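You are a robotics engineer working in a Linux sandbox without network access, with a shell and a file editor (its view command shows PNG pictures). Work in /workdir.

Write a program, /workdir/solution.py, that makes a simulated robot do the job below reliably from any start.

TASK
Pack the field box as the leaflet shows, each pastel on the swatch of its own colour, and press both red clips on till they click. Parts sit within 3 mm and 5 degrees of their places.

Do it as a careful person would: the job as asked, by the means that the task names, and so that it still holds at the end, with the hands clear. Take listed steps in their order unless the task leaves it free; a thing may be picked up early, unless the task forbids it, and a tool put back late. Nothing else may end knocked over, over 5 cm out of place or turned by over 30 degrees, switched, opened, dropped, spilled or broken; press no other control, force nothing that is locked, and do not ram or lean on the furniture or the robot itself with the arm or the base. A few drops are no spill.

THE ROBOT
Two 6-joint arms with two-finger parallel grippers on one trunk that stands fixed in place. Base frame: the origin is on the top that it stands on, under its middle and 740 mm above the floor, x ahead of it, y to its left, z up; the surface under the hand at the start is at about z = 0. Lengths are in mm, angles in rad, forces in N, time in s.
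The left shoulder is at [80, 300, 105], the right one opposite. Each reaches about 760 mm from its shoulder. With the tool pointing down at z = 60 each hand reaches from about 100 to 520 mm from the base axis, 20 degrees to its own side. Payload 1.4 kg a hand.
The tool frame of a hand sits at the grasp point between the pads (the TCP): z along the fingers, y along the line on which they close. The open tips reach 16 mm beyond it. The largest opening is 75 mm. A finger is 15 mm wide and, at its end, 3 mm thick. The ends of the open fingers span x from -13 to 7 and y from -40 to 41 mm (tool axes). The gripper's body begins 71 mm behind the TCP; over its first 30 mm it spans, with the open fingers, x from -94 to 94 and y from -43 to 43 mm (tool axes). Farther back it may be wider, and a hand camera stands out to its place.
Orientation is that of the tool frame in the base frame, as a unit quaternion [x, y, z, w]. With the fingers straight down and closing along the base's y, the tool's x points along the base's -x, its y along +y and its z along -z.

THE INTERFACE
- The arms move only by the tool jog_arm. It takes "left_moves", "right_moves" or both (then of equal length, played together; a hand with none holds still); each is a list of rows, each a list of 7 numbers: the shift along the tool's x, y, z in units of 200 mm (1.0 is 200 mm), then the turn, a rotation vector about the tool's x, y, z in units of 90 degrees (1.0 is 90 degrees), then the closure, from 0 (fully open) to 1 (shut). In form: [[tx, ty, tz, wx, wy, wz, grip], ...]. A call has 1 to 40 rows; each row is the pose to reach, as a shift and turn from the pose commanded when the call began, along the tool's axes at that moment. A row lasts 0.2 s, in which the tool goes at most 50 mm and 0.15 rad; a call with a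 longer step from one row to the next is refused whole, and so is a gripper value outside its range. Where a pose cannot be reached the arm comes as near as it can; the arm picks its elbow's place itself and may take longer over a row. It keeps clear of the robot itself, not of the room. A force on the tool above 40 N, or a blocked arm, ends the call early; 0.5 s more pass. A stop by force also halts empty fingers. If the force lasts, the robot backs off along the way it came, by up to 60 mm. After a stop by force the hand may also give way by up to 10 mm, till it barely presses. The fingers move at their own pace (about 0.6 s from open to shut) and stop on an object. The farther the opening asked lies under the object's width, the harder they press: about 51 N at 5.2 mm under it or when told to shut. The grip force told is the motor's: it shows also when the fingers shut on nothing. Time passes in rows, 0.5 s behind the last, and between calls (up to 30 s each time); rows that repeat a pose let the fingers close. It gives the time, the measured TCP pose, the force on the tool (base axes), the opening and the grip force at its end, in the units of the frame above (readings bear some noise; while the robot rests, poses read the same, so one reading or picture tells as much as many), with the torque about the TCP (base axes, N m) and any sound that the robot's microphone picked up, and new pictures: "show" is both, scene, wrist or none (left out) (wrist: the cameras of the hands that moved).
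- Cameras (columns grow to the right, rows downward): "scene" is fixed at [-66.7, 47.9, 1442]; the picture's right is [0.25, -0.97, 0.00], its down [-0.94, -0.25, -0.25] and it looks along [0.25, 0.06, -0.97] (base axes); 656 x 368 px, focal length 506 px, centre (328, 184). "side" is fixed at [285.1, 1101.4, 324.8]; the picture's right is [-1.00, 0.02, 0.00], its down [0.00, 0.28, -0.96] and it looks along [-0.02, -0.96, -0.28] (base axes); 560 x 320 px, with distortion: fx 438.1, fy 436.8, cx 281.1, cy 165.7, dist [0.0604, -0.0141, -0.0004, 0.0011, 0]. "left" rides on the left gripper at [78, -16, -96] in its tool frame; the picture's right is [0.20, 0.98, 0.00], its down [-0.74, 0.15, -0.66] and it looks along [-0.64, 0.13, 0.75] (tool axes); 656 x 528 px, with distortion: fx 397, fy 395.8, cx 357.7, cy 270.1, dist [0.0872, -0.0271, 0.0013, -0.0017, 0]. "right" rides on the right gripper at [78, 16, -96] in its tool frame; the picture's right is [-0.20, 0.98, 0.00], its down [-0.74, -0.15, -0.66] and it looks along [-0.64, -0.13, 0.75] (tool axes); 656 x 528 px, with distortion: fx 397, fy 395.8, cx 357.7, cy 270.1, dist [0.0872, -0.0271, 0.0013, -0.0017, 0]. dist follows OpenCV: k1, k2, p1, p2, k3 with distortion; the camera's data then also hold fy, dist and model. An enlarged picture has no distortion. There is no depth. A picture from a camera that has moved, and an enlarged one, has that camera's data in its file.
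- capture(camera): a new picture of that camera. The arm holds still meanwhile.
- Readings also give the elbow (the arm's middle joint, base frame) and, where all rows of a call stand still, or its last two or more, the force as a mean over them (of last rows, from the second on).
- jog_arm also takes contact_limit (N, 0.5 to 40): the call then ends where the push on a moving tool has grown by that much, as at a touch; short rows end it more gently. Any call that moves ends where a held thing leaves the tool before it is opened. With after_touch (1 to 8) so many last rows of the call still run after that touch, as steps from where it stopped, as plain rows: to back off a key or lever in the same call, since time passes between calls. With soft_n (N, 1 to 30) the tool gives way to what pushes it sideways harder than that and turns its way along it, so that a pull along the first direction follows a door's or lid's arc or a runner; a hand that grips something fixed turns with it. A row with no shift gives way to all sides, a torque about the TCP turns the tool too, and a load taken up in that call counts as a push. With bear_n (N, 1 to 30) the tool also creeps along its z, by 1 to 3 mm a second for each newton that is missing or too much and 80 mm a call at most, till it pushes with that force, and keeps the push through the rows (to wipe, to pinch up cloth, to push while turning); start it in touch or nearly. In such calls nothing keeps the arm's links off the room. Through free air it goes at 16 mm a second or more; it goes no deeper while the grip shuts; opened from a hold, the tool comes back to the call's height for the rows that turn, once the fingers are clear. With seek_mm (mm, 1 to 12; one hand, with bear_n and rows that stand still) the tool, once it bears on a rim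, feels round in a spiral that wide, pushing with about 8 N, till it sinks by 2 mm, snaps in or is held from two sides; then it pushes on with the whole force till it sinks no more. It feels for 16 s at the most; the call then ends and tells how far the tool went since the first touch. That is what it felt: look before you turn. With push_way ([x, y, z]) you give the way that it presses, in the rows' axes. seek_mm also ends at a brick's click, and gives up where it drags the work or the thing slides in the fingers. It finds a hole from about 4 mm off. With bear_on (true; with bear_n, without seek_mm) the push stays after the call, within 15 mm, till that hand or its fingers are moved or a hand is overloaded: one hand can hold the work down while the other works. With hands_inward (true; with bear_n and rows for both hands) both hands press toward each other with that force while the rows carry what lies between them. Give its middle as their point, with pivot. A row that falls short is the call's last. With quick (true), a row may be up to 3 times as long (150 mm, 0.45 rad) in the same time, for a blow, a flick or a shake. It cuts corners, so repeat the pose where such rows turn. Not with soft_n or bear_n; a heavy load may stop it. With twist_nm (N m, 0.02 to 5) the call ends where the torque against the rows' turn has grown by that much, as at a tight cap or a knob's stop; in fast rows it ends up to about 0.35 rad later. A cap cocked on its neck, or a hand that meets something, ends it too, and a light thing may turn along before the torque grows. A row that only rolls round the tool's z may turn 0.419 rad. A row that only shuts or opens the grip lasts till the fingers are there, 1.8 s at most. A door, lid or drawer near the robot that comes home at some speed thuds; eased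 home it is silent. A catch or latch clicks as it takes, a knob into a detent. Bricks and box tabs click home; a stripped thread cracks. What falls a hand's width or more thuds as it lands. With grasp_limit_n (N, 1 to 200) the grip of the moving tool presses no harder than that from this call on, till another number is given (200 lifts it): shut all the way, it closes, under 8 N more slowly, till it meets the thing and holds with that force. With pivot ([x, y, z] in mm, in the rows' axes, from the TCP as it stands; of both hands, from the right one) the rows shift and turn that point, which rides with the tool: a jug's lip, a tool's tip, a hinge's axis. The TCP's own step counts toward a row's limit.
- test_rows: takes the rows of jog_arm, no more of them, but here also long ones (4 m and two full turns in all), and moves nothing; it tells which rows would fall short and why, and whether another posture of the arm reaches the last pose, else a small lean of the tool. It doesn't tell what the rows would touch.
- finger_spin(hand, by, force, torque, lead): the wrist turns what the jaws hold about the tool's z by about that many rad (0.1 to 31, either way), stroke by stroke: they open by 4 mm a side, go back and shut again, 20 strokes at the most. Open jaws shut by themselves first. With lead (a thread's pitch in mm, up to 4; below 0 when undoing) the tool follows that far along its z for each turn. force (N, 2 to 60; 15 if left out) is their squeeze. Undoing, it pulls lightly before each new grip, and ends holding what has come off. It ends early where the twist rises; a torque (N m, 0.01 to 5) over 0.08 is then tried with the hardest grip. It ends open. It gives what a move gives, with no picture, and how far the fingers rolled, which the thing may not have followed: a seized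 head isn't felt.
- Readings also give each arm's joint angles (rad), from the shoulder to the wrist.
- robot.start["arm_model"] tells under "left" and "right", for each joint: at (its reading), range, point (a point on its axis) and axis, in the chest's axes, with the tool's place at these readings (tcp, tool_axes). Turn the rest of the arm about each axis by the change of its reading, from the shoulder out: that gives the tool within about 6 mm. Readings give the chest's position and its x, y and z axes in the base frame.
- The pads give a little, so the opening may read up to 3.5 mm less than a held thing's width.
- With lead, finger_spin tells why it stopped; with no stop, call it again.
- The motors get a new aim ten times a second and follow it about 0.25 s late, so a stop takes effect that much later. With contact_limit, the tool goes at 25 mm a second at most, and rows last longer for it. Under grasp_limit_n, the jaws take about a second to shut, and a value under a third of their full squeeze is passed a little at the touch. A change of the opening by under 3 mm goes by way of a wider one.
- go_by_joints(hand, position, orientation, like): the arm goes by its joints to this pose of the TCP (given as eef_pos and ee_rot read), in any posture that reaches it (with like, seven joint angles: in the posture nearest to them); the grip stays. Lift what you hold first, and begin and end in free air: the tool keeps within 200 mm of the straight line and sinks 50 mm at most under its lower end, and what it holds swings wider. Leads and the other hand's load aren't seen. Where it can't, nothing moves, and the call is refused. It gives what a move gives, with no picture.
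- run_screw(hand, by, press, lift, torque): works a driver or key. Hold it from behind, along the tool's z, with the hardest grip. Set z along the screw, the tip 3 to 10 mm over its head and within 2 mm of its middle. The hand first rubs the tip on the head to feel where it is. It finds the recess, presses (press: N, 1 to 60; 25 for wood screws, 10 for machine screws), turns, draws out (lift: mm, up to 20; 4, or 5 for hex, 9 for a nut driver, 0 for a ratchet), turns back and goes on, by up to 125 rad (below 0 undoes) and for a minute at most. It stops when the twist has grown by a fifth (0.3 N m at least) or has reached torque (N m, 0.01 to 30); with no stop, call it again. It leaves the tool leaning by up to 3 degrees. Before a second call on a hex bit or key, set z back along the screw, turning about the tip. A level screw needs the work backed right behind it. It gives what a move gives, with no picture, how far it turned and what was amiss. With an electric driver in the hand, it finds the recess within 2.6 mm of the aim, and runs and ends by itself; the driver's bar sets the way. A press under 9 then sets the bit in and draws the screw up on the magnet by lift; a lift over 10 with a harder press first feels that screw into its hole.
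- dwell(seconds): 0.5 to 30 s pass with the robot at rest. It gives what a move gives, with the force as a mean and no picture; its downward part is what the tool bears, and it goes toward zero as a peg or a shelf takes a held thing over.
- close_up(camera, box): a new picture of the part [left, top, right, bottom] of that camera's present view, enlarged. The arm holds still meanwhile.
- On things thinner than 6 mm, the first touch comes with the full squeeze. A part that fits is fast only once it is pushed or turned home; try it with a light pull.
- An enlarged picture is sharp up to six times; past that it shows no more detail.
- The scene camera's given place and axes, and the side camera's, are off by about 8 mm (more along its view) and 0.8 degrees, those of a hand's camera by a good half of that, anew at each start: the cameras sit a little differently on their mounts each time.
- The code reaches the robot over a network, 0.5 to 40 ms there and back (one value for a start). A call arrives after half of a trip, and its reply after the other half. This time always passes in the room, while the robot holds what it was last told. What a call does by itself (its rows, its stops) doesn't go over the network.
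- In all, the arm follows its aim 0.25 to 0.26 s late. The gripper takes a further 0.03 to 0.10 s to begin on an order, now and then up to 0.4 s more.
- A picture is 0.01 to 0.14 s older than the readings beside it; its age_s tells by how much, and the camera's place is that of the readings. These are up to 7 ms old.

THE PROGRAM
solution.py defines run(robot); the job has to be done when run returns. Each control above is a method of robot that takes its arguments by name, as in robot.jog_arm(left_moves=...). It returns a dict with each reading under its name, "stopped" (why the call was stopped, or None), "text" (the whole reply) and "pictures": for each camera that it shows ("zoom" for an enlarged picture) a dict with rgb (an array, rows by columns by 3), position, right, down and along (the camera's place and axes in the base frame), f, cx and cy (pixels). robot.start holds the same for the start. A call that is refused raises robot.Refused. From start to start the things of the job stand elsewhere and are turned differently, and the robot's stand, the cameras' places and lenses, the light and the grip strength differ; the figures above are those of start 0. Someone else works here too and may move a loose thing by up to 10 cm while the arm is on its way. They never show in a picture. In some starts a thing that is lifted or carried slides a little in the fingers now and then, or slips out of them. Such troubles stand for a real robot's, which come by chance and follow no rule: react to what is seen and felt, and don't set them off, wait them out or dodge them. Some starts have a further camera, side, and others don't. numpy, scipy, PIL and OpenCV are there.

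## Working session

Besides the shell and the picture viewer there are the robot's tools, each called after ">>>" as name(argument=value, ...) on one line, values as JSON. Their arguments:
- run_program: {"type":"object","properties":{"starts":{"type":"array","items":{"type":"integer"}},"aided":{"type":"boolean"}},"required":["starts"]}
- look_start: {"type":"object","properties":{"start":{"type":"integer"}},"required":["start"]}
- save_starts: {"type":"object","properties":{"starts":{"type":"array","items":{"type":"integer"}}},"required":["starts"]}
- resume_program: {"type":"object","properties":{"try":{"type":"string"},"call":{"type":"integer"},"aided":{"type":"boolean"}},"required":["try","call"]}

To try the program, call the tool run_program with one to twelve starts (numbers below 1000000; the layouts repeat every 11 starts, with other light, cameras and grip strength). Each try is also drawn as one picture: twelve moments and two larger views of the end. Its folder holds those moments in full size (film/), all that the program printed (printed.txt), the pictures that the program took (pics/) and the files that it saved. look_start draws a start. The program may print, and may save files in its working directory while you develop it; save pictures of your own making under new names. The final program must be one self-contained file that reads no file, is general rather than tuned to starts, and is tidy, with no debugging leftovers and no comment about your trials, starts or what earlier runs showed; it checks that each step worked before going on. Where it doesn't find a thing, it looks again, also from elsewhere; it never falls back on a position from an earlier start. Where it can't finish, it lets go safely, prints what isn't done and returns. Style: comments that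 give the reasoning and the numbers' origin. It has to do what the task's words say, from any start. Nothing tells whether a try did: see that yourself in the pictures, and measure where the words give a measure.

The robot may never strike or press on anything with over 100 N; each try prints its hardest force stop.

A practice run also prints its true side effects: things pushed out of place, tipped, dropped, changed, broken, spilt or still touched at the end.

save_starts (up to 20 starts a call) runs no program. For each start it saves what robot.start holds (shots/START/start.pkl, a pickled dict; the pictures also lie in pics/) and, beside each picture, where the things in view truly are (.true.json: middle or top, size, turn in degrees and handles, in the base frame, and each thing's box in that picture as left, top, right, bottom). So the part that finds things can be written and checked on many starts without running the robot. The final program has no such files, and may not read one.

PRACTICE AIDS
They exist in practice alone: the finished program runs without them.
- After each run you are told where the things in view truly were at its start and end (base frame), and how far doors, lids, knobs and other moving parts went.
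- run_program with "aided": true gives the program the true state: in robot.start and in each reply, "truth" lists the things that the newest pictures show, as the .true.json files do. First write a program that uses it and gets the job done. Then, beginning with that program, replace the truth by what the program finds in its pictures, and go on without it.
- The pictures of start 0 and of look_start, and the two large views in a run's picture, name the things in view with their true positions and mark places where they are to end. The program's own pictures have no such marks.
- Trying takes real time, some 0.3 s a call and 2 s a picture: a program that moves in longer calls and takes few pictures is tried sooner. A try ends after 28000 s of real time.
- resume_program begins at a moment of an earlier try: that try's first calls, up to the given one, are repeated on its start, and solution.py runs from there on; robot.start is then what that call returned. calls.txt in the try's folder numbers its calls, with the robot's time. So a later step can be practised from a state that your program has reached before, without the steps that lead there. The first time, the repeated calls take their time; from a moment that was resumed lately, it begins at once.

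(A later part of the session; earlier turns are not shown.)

```bash
cd /workdir; cat src/e_arm* src/f_plan*
```

```text
# ---------------------------------------------------------------- the arms
# Joints are counted alike for both arms: swing about the base's z, three pitch joints, the
# wrist's sideways tilt and its roll. The lengths and ranges are those of the robot's arm_model.

UPPER, FORE, WRIST, HAND = 264, (245, 0, 60), 74, (-44, 0, -166.3)
LOWEST = np.array([-2.55, -1.5, 0.07, -1.5, -1.5, -2.03])
HIGHEST = np.array([2.55, 2.02, 3.02, 1.515, 1.5, 2.03])


def forward(base, q):
    """The tool's pose at these joint angles."""
    T = pose(base, rot([0, 0, q[0]])) @ pose((20, 0, 0), rot([0, q[1], 0]))
    T = T @ pose((0, 0, UPPER), rot([0, q[2] - np.pi / 2, 0])) @ pose(FORE, rot([0, q[3] - np.pi / 2, 0]))
    return T @ pose((0, 0, -WRIST), rot([q[4], 0, 0]) @ rot([0, 0, q[5]])) @ pose(HAND) @ DOWN


def inverse(base, T):
    """The joint angles for a tool pose, elbow up and whatever their ranges; None if too far."""
    wrist = T @ DOWN @ pose(-np.array(HAND))
    x, y, z = wrist[:3, 3] - base
    swing = np.arctan2(y, x)
    M = rot([0, 0, -swing]) @ wrist[:3, :3]
    pitch = np.arctan2(M[0, 2], M[2, 2])
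    out, up = np.hypot(x, y) - 20 + WRIST * np.sin(pitch), z + WRIST * np.cos(pitch)
    fore, span = np.linalg.norm(FORE), np.hypot(out, up)
    bend = (UPPER ** 2 + fore ** 2 - span ** 2) / (2 * UPPER * fore)
    if abs(bend) > 0.92:        # a straighter elbow gains 10 mm of reach and loses the aim
        return None
    shoulder = np.arctan2(out, up) - np.arccos((UPPER ** 2 + span ** 2 - fore ** 2) / (2 * UPPER * span))
    elbow = np.pi - np.arccos(bend) + np.arctan2(FORE[2], FORE[0])
    return np.array([swing, shoulder, elbow, pitch - shoulder - elbow + np.pi,
                     np.arcsin(np.clip(-M[1, 2], -1, 1)), np.arctan2(M[1, 0], M[1, 1])])


def between(A, B, step):
    """Poses on the straight way from A to B, B included, at most `step` mm or 0.1 rad apart."""
    d = gap(A, B)
    count = int(max(np.linalg.norm(d[:3]) / step, np.linalg.norm(d[3:]) / 0.1)) + 1
    return [A @ nudge(d * k / count) for k in range(1, count + 1)]


def finger_edges(view, T, opening):
    """The outline of both fingers, for the tool at T."""
    eye = apply(inv(T), view.T[:3, 3])
    points, along, outward = [], [], []
    for side in (-1, 1):
        outline, middle = finger(FINGER, side, opening), finger((-3, 3, -8), side, opening)
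        for a, b in [*zip(outline[:2], outline[1:3]), *zip(outline[4:], outline[5:])]:
            count = int(np.linalg.norm(b - a) / 1.5)
            for p in np.linspace(a, b, count + 2)[1:-1]:
                normal = unit(np.cross(b - a, eye - p))
                points.append(p)
                along.append(unit(b - a))
                outward.append(normal * np.sign(normal @ (p - middle)))
    inner = np.tile(np.array(FINGER_GREY, float), (len(points), 1))
    return Edges(view, T, np.array(points), np.array(along), np.array(outward), inner, inner * np.nan)


class Arm:
    """One arm with its hand and camera. Poses given and returned are true ones, as far as the
    calibration knows: the true joint angles are the readings plus `offsets`."""

    # Friction stops each joint about this much short of its aim. Aims that swing to both sides
    # by a little more leave it on the mark instead. The signs keep the swing mostly level.
    FRICTION = np.array([0.004, 0.008, -0.008, 0.005, 0.004, 0.005])

    def __init__(self, robot, name):
        self.robot, self.name = robot, name
        self.side = 1 if name == 'left' else -1
        self.base = np.array([60, 300 * self.side, 105.0])
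        self.offsets, self.gain = np.zeros(6), np.ones(3)
        self.clicked = False            # whether a click was heard since it last took a part
        self.take(robot.start)
        self.aim = self.read.copy()     # the readings last asked for
        self.sag = np.zeros(6)          # what has to be added to an aim for the arm to get there
        self.sent = None                # the angles last commanded, while they are known
        self.closure = 0.0
        self.cruise = 100               # how high the hand and its load keep while getting about
        self.part, self.width = None, 0         # what it holds, and how wide that is
        self.taken, self.held = None, None      # its pose in the tool when taken, and at present
        self.box = None                 # where the box is by this arm's own measure
        self.mount = inv(forward(self.base, self.read)) @ camera_pose(robot.start['pictures'][name])

    def take(self, reply):
        q = reply[self.name + '_joint angles']
        self.read = np.array([-self.side * q[0], q[1], q[3], q[4],
                              self.side * (q[5] - np.pi / 2), self.side * q[6]])
        self.opening = reply[self.name + '_grip_width']
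        self.reply = reply
        self.clicked |= any(sound in str(reply.get('heard')) for sound in ('snap', 'click'))

    def tool(self, read=None):
        return forward(self.base, (self.read if read is None else read) + self.offsets)

    def body(self, q, opening):
        """Points on the hand, and on the wrist's motor, which stands out and does not roll."""
        return np.vstack([apply(self.tool(q), hand_points(opening)),
                          apply(self.tool(np.r_[q[:5], 0]), grid([-145, -110], [-35, 0, 35], [-110, -175]))])

    def view(self):
        """The picture that came with the last reply."""
        view = View.of(self.reply['pictures'][self.name], self.tool() @ self.mount, self.gain)
        view.hide(self.tool(), hand_solids(self.opening))
        return view

    def joints(self, T, slack=0.0):
        """The readings that put the tool at T, or None where it cannot go."""
        q = inverse(self.base, T)
        if q is None:
            return None
        q -= self.offsets
        slack = slack * np.array([1, 1, 1, 0.3, 1, 1])
        return q if (q > LOWEST + slack).all() and (q < HIGHEST - slack).all() else None

    def near(self, T):
        """The readings for T, with the fingers leaning outward as far as need be: the last pitch
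        joint ends its range when a hand that points down is high or far out."""
        axis = unit(np.cross(T[:3, 3] - self.base, [0, 0, 1]))
        for angle in np.radians(np.arange(0, 60, 0.5)):
            q = inverse(self.base, pose(T[:3, 3], rot(axis * angle) @ T[:3, :3]))
            if q is not None and q[3] - self.offsets[3] < HIGHEST[3]:
                return (q - self.offsets).clip(LOWEST, HIGHEST)
        raise Setback(f'the {self.name} arm does not reach that far')

    def lifted(self, q):
        """These readings, raised till the hand and its load are at cruising height."""
        points = hand_points(40)
        if self.part:
            points = np.vstack([points, *apply(self.held, corners(self.part.blocks))])
        T = self.tool(q)
        for _ in range(4):
            low = self.cruise - apply(self.tool(q), points)[:, 2].min()
            if low > 2:
                T = pose((0, 0, low)) @ T
                q = self.near(T)
        return q

    def short_steps(self, a, b):
        step = gap(forward(self.base, a), forward(self.base, b))
        if np.linalg.norm(step[:3]) < 47 and np.linalg.norm(step[3:]) < 0.14:
            return [b]
        return self.short_steps(a, (a + b) / 2) + self.short_steps((a + b) / 2, b)

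    def rows(self, aims):
        start = forward(self.base, self.sent)
        steps = [gap(start, forward(self.base, q)) / ([200] * 3 + [np.pi / 2] * 3) for q in aims]
        return {self.name + '_moves': [[*map(float, step), float(self.closure)] for step in steps]}

    def sync(self):
        """Rows count from the pose last commanded, which is not told at the start or after a
        stop. So command one outright: the present one."""
        self.aim, self.sent = self.read.copy(), (self.read + self.sag).clip(LOWEST, HIGHEST)
        T = forward(self.base, self.sent)
        try:
            self.take(self.robot.go_by_joints(hand=self.name, position=T[:3, 3].tolist(),
                                              orientation=Rotation.from_matrix(T[:3, :3]).as_quat().tolist()))
        except self.robot.Refused:
            pass        # the command then lies within some mm of it, which settling takes up

    def send(self, aims, **options):
        self.take(self.robot.jog_arm(**self.rows(aims), **options))
        stopped = self.reply['stopped'] or ('out of reach' in self.reply['text'] and 'out of reach')
        if stopped:
            self.sync()
            raise Setback(f'the {self.name} arm was stopped: {stopped}')
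        self.sent = aims[-1]
        if self.part and not self.holding():
            raise Setback(f'the {self.part.name} has left the fingers')

    def holding(self):
        """Whether the part is between the fingers; the pads give by up to 3.5 mm."""
        return self.opening > self.width - 4.5

    def drive(self, path, look=False):
        """Go through these readings."""
        aims = [self.sent]
        for q in path:
            aims += self.short_steps(aims[-1], (q + self.sag).clip(LOWEST - 0.01, HIGHEST + 0.01))
        for k in range(1, len(aims), 26):       # a call's turn stays under half a turn
            self.send(aims[k:k + 26], show='wrist' if look and k + 26 >= len(aims) else 'none')
        self.aim = path[-1]

    def go(self, path, settle=False, look=False):
        """Drive through free air. To settle, as for a picture, is to end in the middle of the
        joints' play; what is then missing from the aim is sag."""
        goal, settle = path[-1], settle or look
        if settle:
            path = path + [goal + self.FRICTION * k for k in (1.5, -1.4, 1.2, -1, 0.7, -0.4, 0)]
        self.drive(path + [goal], look)
        if np.linalg.norm(gap(self.tool(), self.tool(goal))[:3]) > 25:
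            self.sync()
            raise Setback(f'the {self.name} arm fell short of its aim')
        if settle:
            self.sag = (self.sag + 0.8 * (goal - self.read)).clip(-0.03, 0.03)

    def line(self, T, step=25, start=None):
        return [self.near(P) for P in between(self.tool(self.aim if start is None else start), T, step)]

    def way_out(self, q):
        """From these readings up to cruising height, then back to where a swing meets neither
        the leaflets (beyond 400 mm) nor the trunk (more than 50 degrees inward)."""
        T, top = self.tool(q), self.tool(self.lifted(q))
        path = [q] + self.line(pose(top[:3, 3], T[:3, :3]), start=q)
        back = (self.base - T[:3, 3]) * [1, 1, 0]
        back *= max(1 - 400 / np.linalg.norm(back), 0)
        path += self.line(pose(back) @ top, 40, start=path[-1]) if back.any() else []
        if path[-1][0] * self.side < -0.87:
            path.append(np.r_[-0.87 * self.side, path[-1][1:]])
        return path

    def way_to(self, goal):
        """A path of readings that stays at cruising height between its ends."""
        shift = self.tool(goal)[:3, 3] - self.tool(self.aim)[:3, 3]
        if np.linalg.norm(shift[:2]) < 25 and abs(goal - self.aim)[[0, 4, 5]].max() < 0.3:
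            return self.line(self.tool(goal))
        out, down = self.way_out(self.aim), self.way_out(goal)[::-1]
        count = int((abs(down[0] - out[-1]) / [0.09, 0.09, 0.09, 0.09, 0.12, 0.12]).max()) + 1
        return out[1:] + [self.lifted(q) for q in np.linspace(out[-1], down[0], count + 1)[1:-1]] + down

    def reaches(self, T):
        """Ask the robot whether it gets to T, and 3 mm beside it, without meeting itself."""
        path = self.way_to(self.lifted(self.near(T)))
        path = path[::-(len(path) // 30 + 1)][::-1]         # 40 rows at the most
        path += [self.near(pose(3 * shift) @ T) for shift in np.vstack([np.eye(3), -np.eye(3)])]
        rows = self.rows([(q + self.sag).clip(LOWEST, HIGHEST) for q in path])
        return 'fall short' not in self.robot.test_rows(**rows)['text']

    def travel(self, goal, **options):
        self.go(self.way_to(goal), **options)

    def rest(self, swing=0.95):
        """Swing outward by this angle, clear of the other arm and of the scene camera's view."""
        goal = self.lifted(np.array([swing * self.side, 0.25, 1.35, 1.45, 0, 0]))
        if abs(goal - self.aim)[:3].max() > 0.2:
            self.travel(goal)

    def rise(self):
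        """Go straight up to cruising height."""
        self.go(self.line(pose(self.tool(self.lifted(self.aim))[:3, 3], self.tool(self.aim)[:3, :3])))

    def open_to(self, width):
        self.closure = max(1 - width / 75, 0)

    def grip(self, force=None):
        """Work the fingers alone: shut them with this force, or else bring them to `closure`.
        Only a row that leaves the tool where it is waits for them."""
        options = {}
        if force:
            self.closure, options = 1.0, {'grasp_limit_n': force}
        for count in range(4):
            before = self.opening
            self.send([self.sent], **options)
            if count and abs(self.opening - before) < 1:
                break

    def fit_mount(self, pictures):
        """Find where the camera sits on the hand, from the fingers' outline in pictures taken
        with the hand open. The mount is off mostly along the view, so start at three depths."""
        views = [View.of(p, np.eye(4)) for p in pictures]
        guess, doubt = inv(self.mount), spread(5, 4, 5, 0.5, 0.5, 0.5)

        def edges(view, T):
            return finger_edges(view, T, 75)
        fits = [Fit([v], edges, pose((0, 0, depth)) @ guess, doubt, reach=6)
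                for v in views[:2] for depth in (-10, 0, 10)]
        fit = Fit(views, edges, guess, doubt, start=max(fits, key=lambda f: f.support).T, reach=1.5)
        if fit.support > 0.5:
            self.mount = inv(fit.T)
        return fit.support > 0.5


# ---------------------------------------------------------------- choosing grasps

TIP = np.array([-1, 0, 8])      # the middle of the fingertips' rounding, whose radius is 8
# What the robot keeps its hands away from, as test_rows tells: the trunk's foot and column,
# and each shoulder with its plate.
ROBOT = np.array([block(77, 77, (0, 39), FOAM), block(31, 31, (0, 700), FOAM)]
                 + [block((60 - x, 60 + x), (s * (300 - y), s * (300 + y)), (0, z), FOAM)
                    for x, y, z in ((72, 56, 160), (44, 135, 62)) for s in (-1, 1)])
REGRIP = 7                      # the cost of setting a part down and taking it anew


class Grasp:
    """A way to take a part. `held` is the part's pose in the tool frame once the pads have
    squared it up; `reach` is the tool's pose in the part's frame just before they close."""

    def __init__(self, part, side, along, pitch, lean, twist, play):
        self.side, self.pitch, self.play = side, pitch, play
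        self.width = 2 * part.hold[3 if side % 180 else 4]
        middle = pose((0, 0, part.tip + 8)) @ turn(z=side) @ DOWN @ pose((along, 0, 0))
        hand = turn(y=pitch) @ pose(-TIP)
        self.held, self.reach = inv(middle @ hand), middle @ turn(x=lean, z=twist) @ hand
        self.opening = min(self.width + 2 * play + 0.3 * (abs(lean) + abs(twist)), 75)
        self.cost = ((pitch / 12) ** 2 + (abs(lean) + abs(twist)) / 3 + 5 * (side % 180 != part.side)
                     + abs(along - part.along[0]) / 5 + 1.5 * (play < 7))


def grasps(part):
    """All ways to take a part, the plainest first. Only a pastel is light and short enough to
    be taken at a slant or askew."""
    if part.kind != 'pastel':
        options = grid(range(0, 360, 180 - part.side), part.along, [0, -10, 10, -20], [0], [0], [7, 4])
    else:
        pitches = [0, -10, 10, -20, 20, -30, 30, -38]
        options = np.vstack([grid([0, 180], part.along, pitches, [0], [0], [7, 4]),
                             grid([90, 270], [0], pitches, [0], [0], [7, 4]),
                             grid([0, 180], [0, 12], pitches, [-18, -9, 0, 9, 18], [-20, -10, 0, 10, 20], [7])])
    return sorted((Grasp(part, *o) for o in np.unique(options, axis=0)), key=lambda g: g.cost)


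def crowding(room):
    """The cost of having only so many mm of room; the map is good to about 2."""
    return 0.1 * max(8 - room, 0) ** 2 + 4 * max(2 - room, 0)


class Scene:
    """What is known of where things are, and what follows for the arms."""

    def __init__(self):
        self.parts = kit()
        self.grasps = {kind: grasps(p) for kind, p in {p.kind: p for p in self.parts}.items()}
        self.box, self.plan, self.racks = None, None, []
        self.shunned = {}       # extra cost for kinds of grasp that did not work

    def contents(self, kinds=KINDS):
        """The packed parts' blocks, in the box's frame."""
        return np.vstack([np.empty((0, 10))]
                         + [moved(p.blocks, p.seat) for p in self.parts if p.packed and p.kind in kinds])

    def box_in_colour(self):
        return np.vstack([BOX, self.contents()] + [moved(np.array([block(17, 6, (0, 0.1), swatch_colour(p))]), p.seat)
                                                   for p in self.parts if p.kind == 'pastel'])

    def things(self, but=None, box=BOX_HULL):
        """Pose and blocks of all that stands about, but for one part."""
        return [(self.box, np.vstack([box, self.contents()]))] + [(T, RACK) for T in self.racks] + [
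            (p.T, p.blocks) for p in self.parts if p.T is not None and p is not but]

    def over_box(self, part):
        """The corners of a loose part that lie within the box's outline, in the box's frame."""
        points = apply(inv(self.box) @ part.T, corners(part.blocks)[0])
        return points[(abs(points[:, :2]) < (144, 84)).all(1)]

    def in_box(self, part):
        return part.T is not None and (self.over_box(part)[:, 2] > FOAM_TOP).any()

    def pinned(self, part):
        """Whether the box rests on this part."""
        return part.T is not None and len(self.over_box(part)) > 0 and not self.in_box(part)

    def room(self, points, but=None):
        """How far these points keep from everything except the ground and one part."""
        middle = points.mean(0)
        span = np.linalg.norm(points - middle, axis=1).max()
        near = [(T, blocks) for T, blocks in self.things(but)
                if np.linalg.norm(T[:3, 3] - middle) < span + abs(blocks[:, :6]).max() * 1.3 + 40]
        robot = block_gap(points, np.eye(4), ROBOT)     # nearly always clear at 8 mm, never at -22
        return min([self.plan.clutter_gap(points), max(robot, 0.4 * robot + 4.8)]
                   + [block_gap(points, T, blocks) for T, blocks in near])

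    def hand_cost(self, arm, T, opening, part, rise=12):
        """The cost of bringing the hand to T from above; infinite where the arm cannot."""
        q, above = arm.joints(T, 0.06), arm.joints(pose((0, 0, rise)) @ T, 0.03)
        if q is None or above is None:
            return np.inf
        strain = max(3 - 25 * np.minimum(above - LOWEST, HIGHEST - above).min(), 0)
        points = arm.body(q, opening)
        sunk = max(min(part.T[2, 3] if part.T is not None else 9, BOARD_TOP) + 2 - points[:, 2].min(), 0)
        links = np.linspace(arm.base, T[:3, 3] + [0, 0, 200], 20)       # up to 45 mm to each side
        room = min(self.room(points, part), block_gap(links, np.eye(4), ROBOT[1:2]) - 42)
        return crowding(room) + 3 * sunk + strain if room > -4 else np.inf

    def seating(self, arm, part, held, width):
        """The cost of packing a part that is held so, and which way round to do it. Held at
        more of a slant, or the other way across, the camera judges it too poorly."""
        if -held[2, 2] < np.cos(np.radians(16)) or (abs(held[0, 0]) > 0.5) == bool(part.side):
            return np.inf, None
        seats = part.seat, part.seat @ turn(z=180)
        costs = [self.hand_cost(arm, self.box @ s @ inv(held), width + 6, part, part.entry + 8) for s in seats]
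        return min(costs), seats[np.argmin(costs)]

    def options(self, part, arms):
        """Each arm and grasp that can lift a part, cheapest first, worked out as they are asked for."""
        queue, order, onward = [], itertools.count(), {}
        for grasp in self.grasps[part.kind]:
            while queue and queue[0][0] <= grasp.cost:
                yield heapq.heappop(queue)[2:]
            for arm in arms:
                cost = grasp.cost + self.hand_cost(arm, part.T @ grasp.reach, grasp.opening, part)
                if cost < 80:
                    key = arm, grasp.held.tobytes()
                    if key not in onward:
                        onward[key] = min(self.seating(arm, part, grasp.held, grasp.width)[0] / 3, REGRIP)
                    cost += onward[key] + self.shunned.get((part, arm, grasp.side), 0)
                    heapq.heappush(queue, (cost, next(order), arm, grasp))
        yield from (option[2:] for option in sorted(queue))

    def lookout(self, arm, T, angles):
        """Readings at cruising height over T, with the hand turned by the handiest of these angles."""
        options = [arm.lifted(arm.near(T @ turn(z=angle) @ DOWN)) for angle in angles]
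        return min(options, key=lambda q: crowding(self.room(arm.body(q, 75)))
                   + 5 * (abs(q[5]) > 2) + abs(q[5] - arm.aim[5]))

    def free_spot(self, arm, arms):
        """A pose on bare, even ground where this arm can set its part down and either arm can
        take it up for packing; failing that, where the part came from."""
        part, area = arm.part, footprint(arm.part.blocks, 7)
        takers = [(g.cost + self.seating(a, part, g.held, g.width)[0] / 3, a, g)
                  for g in self.grasps[part.kind][:30] for a in arms]
        takers = sorted(takers, key=lambda t: t[0])[:6]
        spots = grid(np.arange(130, 491, 15), np.arange(-260, 561, 15))
        detour = np.linalg.norm(spots - self.box[:2, 3], axis=1) + 0.3 * np.linalg.norm(spots - arm.tool()[:2, 3], axis=1)
        best = 45, part.origin
        for rank, (x, y, yaw) in enumerate((*spot, yaw) for spot in spots[np.argsort(detour)] for yaw in range(0, 180, 30)):
            if rank / 300 > best[0]:
                break
            T = pose((x, y, 0)) @ turn(z=yaw)
            table, board = self.plan.ground_shares(apply(T, area))
            if max(table, board) < 0.97 or not self.plan.even(apply(T, area)):
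                continue
            T[2, 3] = BOARD_TOP * (board > table)
            cost = rank / 300 + crowding(self.room(apply(T, area) + [0, 0, 12], part) - 3)
            if cost < best[0]:
                ways = T, T @ turn(z=180)
                costs = [self.hand_cost(arm, W @ inv(arm.held), arm.width + 12, part) for W in ways]
                cost, T = cost + min(costs), ways[np.argmin(costs)]
            if cost < best[0]:
                cost += min([2 * REGRIP] + [more - takers[0][0] + self.hand_cost(taker, T @ g.reach, g.opening, part)
                                            for more, taker, g in takers if more < np.inf])
                best = min(best, (cost, T), key=lambda b: b[0])
        return best[1]
```

```bash
cd /workdir; cat src/g_job*; cat dev/hook.py
```

```text
# ---------------------------------------------------------------- taking stock

class Survey(Scene):
    """Keeps the scene up to date with the scene camera, and the arms true to it."""

    def __init__(self, robot):
        super().__init__()
        self.robot, self.arms = robot, [Arm(robot, 'left'), Arm(robot, 'right')]
        self.fix = np.eye(4)        # corrects the scene camera's given pose

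    def photograph(self, low, high, enlarged=True):
        """A plan of a region, from close-ups that have about the plan's own resolution."""
        picture = self.robot.capture(camera='scene')['pictures']['scene']
        whole = View.of(picture, self.fix @ camera_pose(picture))
        points = grid(*np.linspace(low, high, 30).T, [Plan.LEVEL])
        reach = np.min([np.linalg.norm(points - arm.base, axis=1) for arm in self.arms], 0)
        pixels = whole.project(points[whole.sees(points) & (reach < 620)])
        full = np.array(whole.valid.shape[::-1])
        size = full * min(Plan.PIXEL * whole.focal[0] / whole.T[2, 3], 1)
        first, span = pixels.min(0), np.ptp(pixels, axis=0)
        count, views = np.ceil(span / (size - 6)), [whole]
        for index in grid(*map(np.arange, count)) if enlarged else []:
            corner = (first + span * (index + 0.5) / count - size / 2).clip(0, full - size)
            if ((pixels > corner) & (pixels < corner + size)).all(1).sum() > 3:
                reply = self.robot.close_up(camera='scene', box=[int(v) for v in (*corner, *(corner + size))])
                views.append(View.of(reply['pictures']['zoom'], whole.T))
        return Plan(views, low, high)

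    def find_box(self, plan):
        """From straight above the box's height and tilt hardly show, so they stay as a hand has
        measured them unless others fit clearly better."""
        blocks = np.vstack([BOX, self.contents()])
        guesses = [T for _, T in plan.rectangles(np.array(block(144, 84, (0, RIM), WALNUT)), 5)]
        if self.box is not None:    # its ends look alike, and nobody turns it by a quarter turn
            guesses = [T @ turn(z=180 * (T[:3, 0] @ self.box[:3, 0] < 0)) for T in guesses]
        fit = max((fit_blocks([plan], blocks, T, spread(3, 3, 4, 2, 2, 1), reach=5) for T in guesses),
                  key=lambda f: f.support)
        for T in [] if self.box is None else [self.box, levelled(fit.T, self.box)]:
            level = fit_blocks([plan], blocks, T, spread(3, 3, 0.2, 0.1, 0.1, 1))
            if level.support > max(fit.support - 0.1, 0.5):
                fit = level
                break
        if fit.support < 0.5:
            raise Setback('the box is not in sight')
        self.box = fit.T

    def read_swatches(self):
        """Turn the box's frame the leaflet's way round, and seat each pastel on its swatch.
        Where the colours leave a doubt of under two deviations, the leaflet decides."""
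        pastels = [p for p in self.parts if p.kind == 'pastel']
        seen = np.array(swatch_colours(self.plan, self.box))
        costs = colour_distance(seen[:, None], np.array([swatch_colour(p) for p in pastels]))
        if np.trace(costs[::-1]) < np.trace(costs):
            self.box, costs = self.box @ turn(z=180), costs[::-1]
        order = linear_sum_assignment(costs - 2 * np.eye(len(pastels)))[1]
        first = self.parts.index(pastels[0])
        for k, (x, y) in enumerate(POCKETS):
            self.parts[first + k] = pastels[order[k]]
            pastels[order[k]].seat = pose((x, y, SWATCH))

    def follow_box(self, plan):
        """Find the box anew, and with it whatever lies loose in it."""
        riders, before = [p for p in self.parts if self.in_box(p)], self.box
        self.find_box(plan)
        for part in riders:
            part.T = self.box @ inv(before) @ part.T
        for arm in self.arms:
            arm.box = self.box

    def survey(self, kinds=('cover', 'clip', 'divider', 'pastel'), wide=False):
        """Swing the arms out of view and find the box and the loose parts, big ones first so
        that their handles are not taken for pastels. The kit lies mostly to the left."""
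        self.arms[0].rest(2.3)
        self.arms[1].rest()
        if self.box is None or wide:
            self.find_box(self.photograph((-20, -800), (740, 800), enlarged=False))
        middle, half = (0, 920) if wide else (self.box[1, 3] * 0.5 + 100, 640)
        self.plan = self.photograph((-160 if wide else -20, middle - half), (740, middle + half))
        self.follow_box(self.plan)
        if kinds:
            self.plan.rule_out(self.box, BOX_HULL)
        for kind in kinds:
            parts = [p for p in self.parts if p.kind == kind and not p.packed and not self.in_box(p)]
            for part, T in zip(parts, sightings(self.plan, parts) if parts else []):
                if T is not None:       # else a hand will look where it was last seen
                    part.T = T
                    self.plan.rule_out(T, part.blocks)
        self.racks = self.racks or [p.T for p in self.parts if p.kind == 'divider' and p.T is not None]
        self.plan.map_clutter()

    def viewpoints(self, arm, count):
        """Readings from which this hand sees much of the box, as unlike each other as can be.
        The arm is not calibrated yet and may be 30 mm off, so they keep 45 mm clear."""
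        points = apply(self.box, grid(np.linspace(-140, 140, 9), np.linspace(-80, 80, 5), [FOAM_TOP]))
        options = []
        for x, y, z, yaw, lean, tilt in grid(np.arange(-160, 161, 80), np.arange(-240, 241, 80), [115, 150],
                                             [-60, -30, 0, 30, 60], [0, -20], [-12, 0, 12]):
            place = np.r_[self.box[:2, 3] + [x, y], z]
            out = place - arm.base
            T = pose(place) @ turn(z=np.degrees(np.arctan2(out[1], out[0]))) @ turn(x=tilt, y=lean) @ turn(z=yaw) @ DOWN
            q = arm.joints(T, 0.1)
            if q is not None and np.hypot(*out[:2]) > 150:
                p = apply(inv(T @ arm.mount), points)       # the fingers fill the picture's lower half
                seen = (abs(p[:, 0]) < 0.7 * p[:, 2]) & (abs(p[:, 1] / p[:, 2] + 0.3) < 0.35) & (p[:, 2] > 0)
                options.append((seen.mean(), q))
        most = max((share for share, _ in options), default=0)
        options = [q for share, q in sorted(options, key=lambda o: -o[0]) if share > 0.6 * most
                   and self.room(arm.body(q, 75)[::3]) > 45]
        chosen = options[:1]
        while len(chosen) < min(count, len(options)):
            chosen.append(max(options, key=lambda q: np.linalg.norm((q - chosen) * [2, 3, 3, 2, 2, 0.7], axis=1).min()))
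        return chosen[:1] + sorted(chosen[1:], key=lambda q: q[5])

    def solve_offsets(self, sights, guess, doubt):
        """The joints' offsets and the box's pose that explain all (arm, readings, box in the
        camera's frame). Play and sag leave some 2 mm and 0.4 degrees unexplained."""
        def misfit(x):
            box = guess @ nudge(x[12:])
            for arm, offsets in zip(self.arms, x[:12].reshape(2, 6)):
                arm.offsets = offsets
            return np.concatenate([x[:12] / 0.04, x[12:] / doubt] + [
                gap(box, arm.tool(q) @ arm.mount @ seen) / spread(2, 2, 2, 0.4, 0.4, 0.4) for arm, q, seen in sights])
        x = least_squares(misfit, np.zeros(18), x_scale=np.r_[[0.01] * 12, 3, 3, 3, [0.01] * 3], loss='soft_l1', f_scale=2).x
        misfit(x)
        self.box = guess @ nudge(x[12:])

    def calibrate(self):
        """Let both hands look at the box from several postures. That gives each joint's offset,
        each camera's mount and exposure, and the error in the scene camera's pose."""
        self.survey(kinds=())
        self.read_swatches()
        before, sights, doubt = self.box, [], spread(20, 20, 8, 2, 2, 1.5)
        for arm, count in zip(self.arms, (5, 4)):
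            pictures, gains = [self.robot.start['pictures'][arm.name]], []
            arm.open_to(75)
            for q in self.viewpoints(arm, count):
                arm.travel(q, look=True)
                pictures.append(arm.reply['pictures'][arm.name])
                view = arm.view()
                T = match_box(view, self.box, self.box_in_colour(), spread(25, 25, 15, 3, 3, 3) / (2 if gains else 1))
                view = View.of(pictures[-1], view.T, camera_gain(view, T))
                view.hide(arm.tool(), hand_solids(75))
                fit = fit_blocks([view], BOX, T, spread(2, 2, 5, 2, 2, 1), reach=5)
                if fit.support > 0.6:
                    gains.append(camera_gain(view, fit.T))
                    sights.append((arm, arm.read, inv(view.T) @ fit.T))
                    self.solve_offsets(sights, before, doubt)
            if len(gains) < 2 or not arm.fit_mount(pictures):
                raise Setback(f'the {arm.name} hand does not see the box or its own fingers')
            arm.gain = np.median(gains, 0)
            arm.rest()
        self.solve_offsets(sights, before, doubt)
        if self.box[2, 2] > np.cos(np.radians(2.5)):    # so nothing is under it: it lies on the board
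            self.solve_offsets(sights, levelled(before, pose((0, 0, BOARD_TOP))), spread(20, 20, 0.7, 0.1, 0.1, 1.5))
        true, self.box = self.box, before
        self.find_box(self.photograph(before[:2, 3] - 280, before[:2, 3] + 280))
        if np.linalg.norm(self.box[:2, 3] - before[:2, 3]) > 5:
            raise Setback('the box was moved meanwhile')
        middle = (0, 0, FOAM_TOP)
        change = pose(apply(true, middle)) @ turn(z=heading(true) - heading(before)) @ pose(-apply(before, middle))
        self.fix, self.box = change @ self.fix, true




# ================= DEV HOOK
import pickle as _pk, time as _tm, traceback as _tb, sys as _sys
np.set_printoptions(precision=2,suppress=True,linewidth=200)
_LOG=[]; _N=[0]; _T0=_tm.time(); _TXT=open('trace.txt','w')
def _p(*a): print(f'[{_N[0]}]',*a,file=_TXT,flush=True)
def _who(n=2):
    f=_sys._getframe(n); o=[]
    while f and len(o)<3:
        if f.f_code.co_name[0] not in '_<' and f.f_code.co_name not in('go','drive','travel','fit_blocks'): o.append(f.f_code.co_name)
        f=f.f_back
    return '<'.join(o[:2])
def _six(d): return '(%.1f %.1f %.1f | %.1f %.1f %.1f)'%(*d[:3],*np.degrees(d[3:]))
class _Rec:
    def __init__(s,robot):
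        s._r=robot; s.start=robot.start; s.Refused=robot.Refused; s._note('start',{},robot.start)
    def _note(s,name,kw,r):
        for k,p in r.get('pictures',{}).items(): p['_file']=f'{_N[0]:03d}_{k}'
        _LOG.append(('call',_N[0],name,kw,{k:({c:{a:b for a,b in p.items() if a!='rgb'} for c,p in v.items()} if k=='pictures' else v) for k,v in r.items()}))
    def __getattr__(s,name):
        f=getattr(s._r,name)
        def call(**kw):
            _N[0]+=1; r=f(**kw); s._note(name,kw,r); ('heard' in r and r['heard']!='snap') and _p('SOUND',r['heard']); return r
        return call
_of=View.of.__func__
def _vof(cls,picture,T=None,gain=1.0):
    v=_of(cls,picture,T,gain); v._meta={a:b for a,b in picture.items() if a!='rgb'}; return v
View.of=classmethod(_vof)
_fb=fit_blocks
def fit_blocks(views,blocks,guess,doubt,others=None,**o):
    t=_tm.process_time(); f=_fb(views,blocks,guess,doubt,others,**o); v=views[0]
    if hasattr(v,'_meta'):
        _LOG.append(('fit',_N[0],_who(),dict(meta=v._meta,T=v.T,gain=v.gain,solids=list(v.solids),blocks=blocks,guess=guess,doubt=doubt,others=others,o=o,out=f.T,support=f.support)))
        sd=np.sqrt(np.diag(np.linalg.inv(f.sure+np.diag(doubt**-2.)))) 
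        _p('  fit',_who(),'sup %.2f n%d'%(f.support,f.count),'d',_six(gap(guess,f.T)),'sd',_six(sd),'t%.1f'%(_tm.process_time()-t))
    return f
_dr=Arm.drive
def _drive(s,path,look=False):
    try: _dr(s,path,look)
    finally:
        T=s.tool(); G=s.tool(path[-1]); R=s.reply
        snd=['HEARD '+str(R['heard'])] if 'heard' in R else []
        _p(s.name[0],_who(),'n%d'%len(path),'at',T[:3,3].round(),'err',_six(np.r_[T[:3,3]-G[:3,3],rotvec(T[:3,:3]@G[:3,:3].T)]),'F',np.round(R[s.name+'_contact_force']),'w%.1f'%s.opening,'t%.0f'%R['time_s'],*snd)
Arm.drive=_drive
_gr=Arm.grip
def _grip(s,force=None):
    _gr(s,force); _p(s.name[0],'grip',force,'at',s.tool()[:3,3].round(),'w%.1f'%s.opening,'f%.0f'%s.reply[s.name+'_gripper_force'])
Arm.grip=_grip
_re=Arm.reaches
def _reach(s,T):
    r=_re(s,T); r or _p('  REFUSED',s.name[0],T[:3,3].round(),str(_LOG[-1][4]['text'])[:110]); return r
Arm.reaches=_reach
_ap=apparent
def apparent(view,part,T,seat):
    a=_ap(view,part,T,seat); _p('SEATED',part.name,round(a,1)); return a
_lo=Job.lower
def _lower(s,arm,seat):
    r=_lo(s,arm,seat); _p('LOWER' if r else 'MISSED',arm.part.name,'%.1f %.1f'%stray(arm.part,arm.tool()@arm.held,arm.box@seat)); return r
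Job.lower=_lower
_hu=Job.hunt
def _hunt(s,part):
    _p('HUNT',part.name); _hu(s,part); _p('HUNT found',part.T[:3,3].round(),np.degrees(rotvec(part.T[:3,:3])).round())
Job.hunt=_hunt
_si=Setback.__init__
def _sinit(s,*a): _si(s,*a); _p('SETBACK',*a)
Setback.__init__=_sinit
_so=Survey.solve_offsets
def _solve(s,sights,guess,doubt):
    _so(s,sights,guess,doubt); _p('offsets',*[np.degrees(a.offsets).round(1) for a in s.arms],'box',s.box[:3,3].round(1),np.degrees(rotvec(s.box[:3,:3])).round(1))
    if len(sights)>=8 and doubt[2]<1:
        for arm,q,seen in sights: _p('    res',arm.name[0],q.round(2),_six(gap(s.box,arm.tool(q)@arm.mount@seen)))
Survey.solve_offsets=_solve
_sv=Survey.survey
def _survey(s,*a,**k):
    _sv(s,*a,**k); _LOG.append(('survey',_N[0],dict(fix=s.fix,box=s.box,parts=[(p.name,p.T,p.packed) for p in s.parts]))); P=s.plan; img=P.raw[...,::-1].copy(); img[P.clutter==0]//=2; img[P.leaflets>0]//=np.array([1,2,2],np.uint8)
    for T,b in s.things():
        cv2.polylines(img,[cv2.convexHull(P.project(apply(T,corners(b))).reshape(-1,2).astype(np.int32))],True,(0,255,255),1)
    cv2.imwrite('plan_%03d.jpg'%_N[0],np.rot90(img).copy())
    _p('survey box',s.box[:3,3].round(1),round(heading(s.box),1),'missing',[p.name for p in s.parts if p.T is None and not p.packed])
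Survey.survey=_survey
_ch=Job.choose
def _choose(s,part):
    a,g=_ch(s,part); _p('CHOOSE',part.name,a.name,'at',part.T[:3,3].round(),'side',g.side,'pitch',g.pitch,'cost %.1f'%g.cost,'open %.0f'%g.opening,'room %.1f'%s.room(apply(part.T@g.reach,hand_points(g.opening)),part)); return a,g
Job.choose=_choose
def _state(j):
    r=lambda a:np.round(a,6).tolist()
    return dict(fix=r(j.fix),box=r(j.box),racks=[r(T) for T in j.racks],parts=[(p.name,r(p.seat),p.packed) for p in j.parts],arms=[(r(a.offsets),r(a.mount),r(a.gain),r(a.aim),a.closure) for a in j.arms])
_pack=Job.pack
def _pk2(s,part):
    _LOG.append(('state',_N[0],_state(s))); _p('PACK',part.name); return _pack(s,part)
Job.pack=_pk2
def _resume(S):
    ai=Arm.__init__
    def init(s,robot,name):
        class R: start=dict(robot.start,pictures={name:dict(position=[0,0,0],right=[1,0,0],down=[0,1,0],along=[0,0,1])})
        ai(s,R,name); s.robot=robot
    Arm.__init__=init
    def prepare(j):
        j.fix,j.box,j.racks=np.array(S['fix']),np.array(S['box']),[np.array(T) for T in S.get('racks',[])]
        by={p.name:p for p in j.parts}; j.parts=[by[n] for n,_,_ in S['parts']]
        for p,(n,seat,packed) in zip(j.parts,S['parts']):
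            p.packed=packed
            if p.kind=='pastel': p.seat=np.array(seat)
        for a,(o,m,g,aim,c) in zip(j.arms,S['arms']):
            a.offsets,a.mount,a.gain,a.closure=np.array(o),np.array(m),np.array(g),min(c,.9); a.sync()
        j.survey()
    Job.prepare=prepare
_run=run
def run(robot):
    try: _run(_Rec(robot))
    except BaseException: _p(_tb.format_exc()); print(_tb.format_exc()[-600:])
    finally:
        _pk.dump(_LOG,open('log.pkl','wb')); print('calls',_N[0],'real %.0f cpu %.0f'%(_tm.time()-_T0,_tm.process_time()))
```

```bash
cd /workdir; cat src/h_work*
```

```text
# ---------------------------------------------------------------- handling the parts

def stray(part, T, seat):
    """How far a part at T is from a seat: its corners' greatest sideways and upward miss."""
    points = corners(part.blocks)[0, ::2]
    miss = apply(inv(seat) @ T, points) - points
    return np.linalg.norm(miss[:, :2], axis=1).max(), miss[:, 2].max()


def apparent(view, part, T, seat):
    """The same miss for its top corners, across the line of sight, which a picture tells best."""
    top = corners(part.blocks)[0, 1::2]
    sight, miss = unit(apply(seat, top) - view.T[:3, 3]), apply(T, top) - apply(seat, top)
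    return np.linalg.norm(np.cross(miss, sight), axis=1).max()


def way_in(part, end):
    """A part's poses on its way into the box, in its seat's frame.

    Most parts go straight down their chamfers. A pastel's pocket has none and is only 2.4 mm
    longer than the pastel, which is the way that the camera judges worst. So one end goes in
    first, 4 mm short of its wall, slides up to that, and then the other end comes down.
    """
    if part.kind != 'pastel':
        heights = np.r_[part.entry + np.linspace(3, -5, 7), np.arange(part.entry - 5, 0, -4), -1]
        return [pose((0, 0, height)) for height in heights]
    steps = ([(-2, 11, 5)] + [(-4, height, 10) for height in (11, 9, 7.5, 6, 4.5, 2, 0)]
             + [(shift, 0, 10) for shift in (-1, 2, 4)] + [(4, 0, angle) for angle in (8, 6, 4, 2)]
             + [(shift, -1, 0) for shift in (4, 2, 0)])
    tip = np.array([end * part.hold[3], 0, 0])
    return [pose(tip + [end * shift, 0, height]) @ turn(y=end * angle) @ pose(-tip) for shift, height, angle in steps]


class Job(Survey):
    """The map stays as the scene camera gives it, since that keeps neighbours true to each
    other. What a hand sees differs from it by that arm's errors and steers only that hand."""

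    def make_way(self, arm):
        """Park the other arm, and cruise 20 mm over the highest thing; cloths reach 50 mm."""
        top = max([apply(T, corners(blocks))[..., 2].max() for T, blocks in self.things()] + [50])
        for other in self.arms:
            other.cruise = top + 20
            if other is not arm and other.aim[0] * other.side < 0.8:
                other.rest()

    def spot(self, view, part):
        """Search a hand's whole picture for a part, on the ground and at three levels in the box."""
        middle = view.on_level(view.centre * [1, 0.7], 0)[:2]
        plan = Overhead([view], middle - 240, middle + 240)
        taken = [p.T if p.T is not None else self.box @ p.seat for p in self.parts if p.T is not None or p.packed]
        rivals = [p.mark[6:9] for p in self.parts if p.kind == part.kind and p.T is None and not p.packed]
        best = 0.7, None
        for ground in (BOARD_TOP / 2, *(self.box[2, 3] + np.array([SWATCH + 4, SWATCH + 17, RIM]))):
            for _, T in plan.rectangles(part.mark, 25, ground):
                colour, mottle = paint(view, apply(T, top_points(part)))
                inside = (abs(apply(inv(self.box), T[:3, 3])[:2]) < (150, 90)).all()
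                if (mottle > 2 or inside != (ground > BOARD_TOP) or likeness(colour, part.mark[6:9]) < 0.5
                        or colour_distance(colour, part.mark[6:9]) > colour_distance(colour, np.array(rivals)).min()):
                    continue
                fit = fit_blocks([view], part.blocks, T, spread(2, 2, 5, 6, 6, 3))
                if (fit.support > best[0] and fit.count > 30 and fit.T[2, 3] > ground - 10
                        and all(np.linalg.norm(gap(other, fit.T)[:3]) > 12 for other in taken)):
                    best = fit.support, fit.T
        return best[1]

    def hunt(self, part):
        """Look for a part that the scene camera does not show with the hands' cameras, first
        where it was lost. Each look takes in some 300 by 200 mm."""
        start = self.box[:2, 3] if part.last is None else part.last
        places = [start, *sorted(grid([110, 290, 470], np.arange(-340, 641, 196)), key=lambda p: np.linalg.norm(p - start))]
        for place in places:
            arm = min(self.arms, key=lambda a: abs(np.linalg.norm(place - a.base[:2]) - 350) - 40 * a.side)
            self.make_way(arm)
            arm.open_to(75)
            out = place - arm.base[:2]
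            T = pose((*(arm.base[:2] + unit(out) * np.linalg.norm(out).clip(200, 450)), 130))
            arm.travel(self.lookout(arm, T, np.degrees(np.arctan2(out[1], out[0])) + np.array([0, 45, -45])), look=True)
            view = arm.view()
            for T, blocks in self.things(box=BOX):
                view.hide(T @ pose((0, 0, -3)), corners(blocks))
            part.T = self.spot(view, part)
            if part.T is not None:
                return
        raise Setback(f'the {part.name} is nowhere to be seen')

    def sight(self, arm, part, guess, doubt):
        """A loose part's pose by the hand's picture; None where other things hide it."""
        view = arm.view()
        for T, blocks in self.things(part, BOX):
            if np.linalg.norm(T[:3, 3] - part.T[:3, 3]) < 250:
                view.hide(guess @ inv(part.T) @ T, corners(blocks))
        if view.sees(apply(guess, top_points(part))).mean() < 0.35:
            return None
        for wider in (1, 2.5):
            fit = fit_blocks([view], part.blocks, guess, spread(doubt * wider, doubt * wider, *np.array([2, 1.5, 1.5, 1.5]) * wider))
            if fit.support > 0.6:
                break
        if fit.support < 0.45:
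            part.T, part.last = None, part.T[:2, 3]
            raise Setback(f'the {part.name} is not where it was')
        return fit.T

    def choose(self, part):
        """The cheapest way to take a part that the robot agrees to."""
        for arm, grasp in itertools.islice(self.options(part, self.arms), 150):
            self.make_way(arm)
            arm.open_to(grasp.opening)
            if arm.reaches(part.T @ grasp.reach):
                return arm, grasp
        raise Setback(f'no arm gets at the {part.name}')

    def approach(self, arm, part, grasp):
        """Bring the hand high over a part, and tell where the part is by its picture."""
        arm.travel(arm.lifted(arm.near(part.T @ grasp.reach)), look=True)
        T = self.sight(arm, part, part.T, 5)
        if T is None:       # it lies behind a wall, so look along that
            arm.travel(self.lookout(arm, part.T, [grasp.side + 90, grasp.side - 90]), look=True)
            T = self.sight(arm, part, part.T, 5)
        return part.T if T is None else T

    def close_in(self, arm, part, grasp, T):
        """Look again from just above the part, and bring the fingers round it."""
        rise = pose((0, 0, part.hold[5] - part.tip + 7))
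        for _ in range(3):
            arm.travel(arm.near(rise @ T @ grasp.reach), look=True)
            before, T = T, self.sight(arm, part, T, 2.5)
            T = before if T is None else T
            if np.linalg.norm(gap(before, T)[:3]) < 5:
                break
        above = arm.near(rise @ T @ grasp.reach)
        arm.go([above] + arm.line(T @ grasp.reach, 10, above), settle=True)
        return T

    def pick(self, part):
        """Take a part and tell which arm has it. A kind of grasp that fails is used less readily."""
        for _ in range(2):
            arm, grasp = self.choose(part)
            T = self.approach(arm, part, grasp)
            if stray(part, T, part.T)[0] < 15:      # more than the arm's error: it has been moved
                break
            part.T = T
        key = part, arm, grasp.side
        self.shunned[key] = self.shunned.get(key, 0) + 3
        T = self.close_in(arm, part, grasp, T)
        arm.grip(part.force)
        arm.clicked = False
        if not -3 < arm.opening - grasp.width < 2:
            raise Setback(f'the fingers missed the {part.name}')
        self.shunned[key] -= 3
        pull = 0
        if self.pinned(part):       # lifting would overturn the box, so draw it out lengthwise
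            pull = 35 * np.sign(part.T[:3, 0] @ (part.T[:3, 3] - apply(self.box, self.over_box(part)).mean(0)))
        # The pads square the part up in three ways; in the others it keeps the hand's miss.
        arm.taken = arm.held = nudge(gap(arm.tool(), T @ grasp.reach) * [1, 0, 1, 0, 1, 0]) @ grasp.held
        arm.part, arm.width, part.origin, part.T = part, grasp.width, part.T @ pose((pull, 0, 0)), None
        if pull:
            arm.go(arm.line(T @ pose((pull, 0, 0)) @ grasp.reach, 2.5))
        return arm

    def see_load(self, arm, view):
        """Find how the part sits in the fingers. Along the pads it is off by up to 2 mm and
        2 degrees from how it was taken. That it has slid farther is believed only if the picture
        shows it clearly, which a dark pastel between dark fingers seldom does."""
        blocks, tool = arm.part.blocks, arm.tool()
        across = abs(arm.held[1, :2]) > 0.7

        def fit_within(slack):
            doubt = spread(*np.where(across, 0.5, slack), slack, *np.where(across, slack, 1), 1)
            return fit_blocks([view], blocks, tool @ arm.taken, doubt, normal=across.argmax())
        fit = fit_within(2)
        if fit.support < 0.75:
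            slid = fit_within(5)
            if slid.support > min(max(fit.support + 0.1, 0.8), fit.support + 0.35):
                fit, arm.taken = slid, inv(tool) @ slid.T
        if fit.support < 0.2:
            raise Setback(f'the {arm.part.name} is not in the fingers as it should be')
        if fit.support > 0.5:
            arm.held = inv(tool) @ fit.T
        view.hide(tool @ arm.held, corners(blocks))

    def see_box(self, arm, view, doubt):
        """Packed dividers and covers have little play, so they serve as marks too. The box's
        height and tilt are measured only where much of it is in view, and else kept."""
        marks, others = np.vstack([BOX, self.contents(KINDS[::2])]), self.contents(KINDS[1::2])
        guess = levelled(arm.box, self.box)
        fit = fit_blocks([view], marks, guess, spread(doubt, doubt, 2, 0.2, 0.2, doubt / 3), others)
        if fit.count > 350 and fit.support < (0.85 if doubt > 2 else 0.7):
            free = [fit_blocks([view], marks, guess @ pose((0, 0, rise)), spread(doubt + 1, doubt + 1, 4, 2, 2, 1.5), others)
                    for rise in (-4, 0, 4)]
            fit = max(fit, *free, key=lambda f: f.support - 0.04 * (f in free))
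        closed = any(p.packed for p in self.parts if p.kind == 'cover')     # no colours to go by then
        if fit.support < 0.5 or (not closed and pocket_off(view, fit.T, self.box_in_colour())):
            raise Setback('the box is not where it was')
        arm.box = fit.T
        if fit.count > 500 and fit.support > 0.72:
            self.box = self.box @ nudge(gap(self.box, levelled(self.box, fit.T)) / 2)

    def see_both(self, arm, doubt=2):
        view = arm.view()
        self.see_load(arm, view)
        self.see_box(arm, view, doubt)

    def let_go(self, arm):
        arm.open_to(arm.width + 8)
        arm.grip()
        arm.part = None
        arm.rise()

    def set_down(self, arm):
        part = arm.part
        self.make_way(arm)
        T = self.free_spot(arm, self.arms)
        arm.travel(arm.lifted(arm.near(T @ inv(arm.held))), look=True)
        try:
            self.see_load(arm, arm.view())
        except Setback:
            pass        # the arm is soft enough to set it down however it hangs
        path = arm.line(pose((0, 0, -4)) @ T @ inv(arm.held), 12)
        arm.drive(path + path[-1:] * 2)
        part.T = T
        self.let_go(arm)

    def lower(self, arm, seat):
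        """Line the part up just over its opening, lower it, and tell whether it went in.

        The aims swing by a little more than the joints' friction meanwhile, so that the box can
        guide it. After a miss they lie 1.5 mm farther from the camera, then as much nearer."""
        part = arm.part
        for _ in range(4):
            goal = arm.box @ seat @ pose((0, 0, part.entry + 4)) @ inv(arm.held)
            arm.go(arm.line(goal, 15), look=True)
            self.see_both(arm)
            if stray(part, goal @ arm.held, arm.box @ seat)[0] < 1:
                break
        hand = inv(arm.held) @ pose(((0, -1.5, 1.5)[part.misses % 3], 0, 0))
        ways = [[arm.box @ seat @ T @ hand for T in way_in(part, end)] for end in (1, -1)]
        way = min(ways, key=lambda way: self.hand_cost(arm, way[len(way) // 2], arm.width, part))
        path = [arm.near(T) + 1.2 * arm.FRICTION * (-1) ** k for k, T in enumerate(way)]
        arm.drive(path + [arm.near(arm.box @ seat @ pose((0, 0, -1.5)) @ inv(arm.held))] * 2, look=True)
        if arm.clicked:
            return True
        self.see_both(arm)
        aside, above = stray(part, arm.tool() @ arm.held, arm.box @ seat)
        return aside < 8 and above < part.entry - 2.5

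    def press(self, arm):
        """The arm gives 0.75 N for each mm that its aim lies too deep: 9, 15 and 22 N here."""
        rest = arm.tool(arm.aim)
        for depth in (12, 20, 30):
            path = arm.line(pose(-depth * arm.box[:3, 2]) @ rest, 3)
            arm.drive(path + path[-1:] * 2)
            if arm.clicked:
                break
        arm.go(arm.line(rest, 8))

    def inspect(self, arm, part, seat):
        """Look at a part in the box from its side, where a raised end shows best."""
        arm.open_to(75)
        arm.travel(self.lookout(arm, arm.box @ seat, [90, -90]), look=True)
        view, others = arm.view(), moved(np.vstack([BOX, self.contents()]), inv(seat))
        bare = arm.view()
        bare.hide(arm.box @ seat, corners(part.blocks))
        self.see_box(arm, bare, 3)
        seat = arm.box @ seat
        snug = fit_blocks([view], part.blocks, seat, spread(0.7, 0.5, 1, 1, 0.5, 0.5), others, start=seat, reach=2)
        loose = fit_blocks([view], part.blocks, seat, spread(2, 1.5, 4, 3, 3.5, 1.5), others, normal=1)
        fit = loose if loose.support > snug.support + 0.1 else snug
        if fit.support < 0.45 or apparent(view, part, fit.T, seat) > 2.4:
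            part.T = self.box @ inv(arm.box) @ (fit.T if fit.support > 0.45 else seat)
            part.misses += 1
            raise Setback(f'the {part.name} does not sit right')

    def insert(self, arm, seat):
        """Bring the held part to its seat, let go and look whether it sits there."""
        part = arm.part
        arm.travel(arm.lifted(arm.near(arm.box @ seat @ pose((0, 0, part.entry + 4)) @ inv(arm.held))), look=True)
        self.see_both(arm, 5)
        for _ in range(3):
            if self.seating(arm, part, arm.held, arm.width)[0] > 25:
                return      # it has turned in the fingers
            if self.lower(arm, seat):
                break
            part.misses += 1
        else:
            return
        if part.kind == 'clip':
            self.press(arm)
        part.T = self.box @ seat
        self.let_go(arm)
        if not arm.clicked:
            self.inspect(arm, part, seat)
        part.T, part.packed = None, True

    def holder(self, part):
        return next((arm for arm in self.arms if arm.part is part), None)

    def empty_hands(self, but=None):
        for arm in self.arms:
            if arm.part not in (None, but):
                self.set_down(arm)

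    def locate(self, part):
        self.empty_hands(but=part)
        if part.T is None and not self.holder(part):
            self.hunt(part)

    def pack(self, part):
        """Pack a part, by way of a free spot where it must change hands or grips."""
        for _ in range(4):
            self.locate(part)
            arm = self.holder(part) or self.pick(part)
            self.make_way(arm)
            cost, seat = self.seating(arm, part, arm.held, arm.width)
            if cost < 3 * REGRIP:
                self.insert(arm, seat)
            if part.packed:
                return
            self.set_down(arm)
        raise Setback(f'no grip on the {part.name} serves to pack it')

    def secure(self, part):
        """Make sure that a part is found and that the box does not rest on it."""
        self.locate(part)
        if self.pinned(part):
            self.pick(part)
            self.box = levelled(self.box, pose((0, 0, BOARD_TOP)))
            self.empty_hands()
            self.survey()

    def recover(self, thorough):
        """Get the hands clear, then look at everything anew. A part that is still held stays so
        at first, as the box may have been moved onto a spot that was free."""
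        for arm in self.arms:
            if arm.closure == 1:
                part, arm.part = arm.part, None
                arm.grip()
                if part and arm.clicked and part.kind == 'clip':    # lifting it would lift the box
                    part.packed = True
                elif part and arm.holding():
                    arm.part = part
                    continue
                elif part:
                    part.last = arm.tool()[:2, 3]
                arm.width = arm.opening
                self.let_go(arm)
        for arm in self.arms:
            if arm.part:
                arm.rest()
                self.follow_box(self.photograph(self.box[:2, 3] - 320, self.box[:2, 3] + 320))
                if not thorough:
                    return
                self.set_down(arm)
        if self.plan is not None:
            self.survey(wide=thorough)

    def insist(self, tries, step, *arguments):
        """Try a step so many times; tell whether it worked."""
        for count in range(tries):
            try:
                step(*arguments)
                return True
            except (Setback, self.robot.Refused) as trouble:
                print('trying anew:', trouble)
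            try:
                self.recover(thorough=count > 0)
            except (Setback, self.robot.Refused) as trouble:
                print('while recovering:', trouble)
        return False

    def prepare(self):
        for arm in self.arms:
            arm.sync()
        self.calibrate()
        self.survey()

    def work(self):
        if self.insist(3, self.prepare):
            for part in self.parts:
                self.insist(2, self.secure, part)
            for kind in KINDS:
                parts = [p for p in self.parts if p.kind == kind]
                for part in parts * 2:
                    self.insist(4, lambda: part.packed or self.pack(part))
                if not all(p.packed for p in parts):
                    break
        self.insist(3, self.empty_hands)
        for arm in self.arms:
            self.insist(2, arm.rest)
        print('not done:', [p.name for p in self.parts if not p.packed])


def run(robot):
    Job(robot).work()
```

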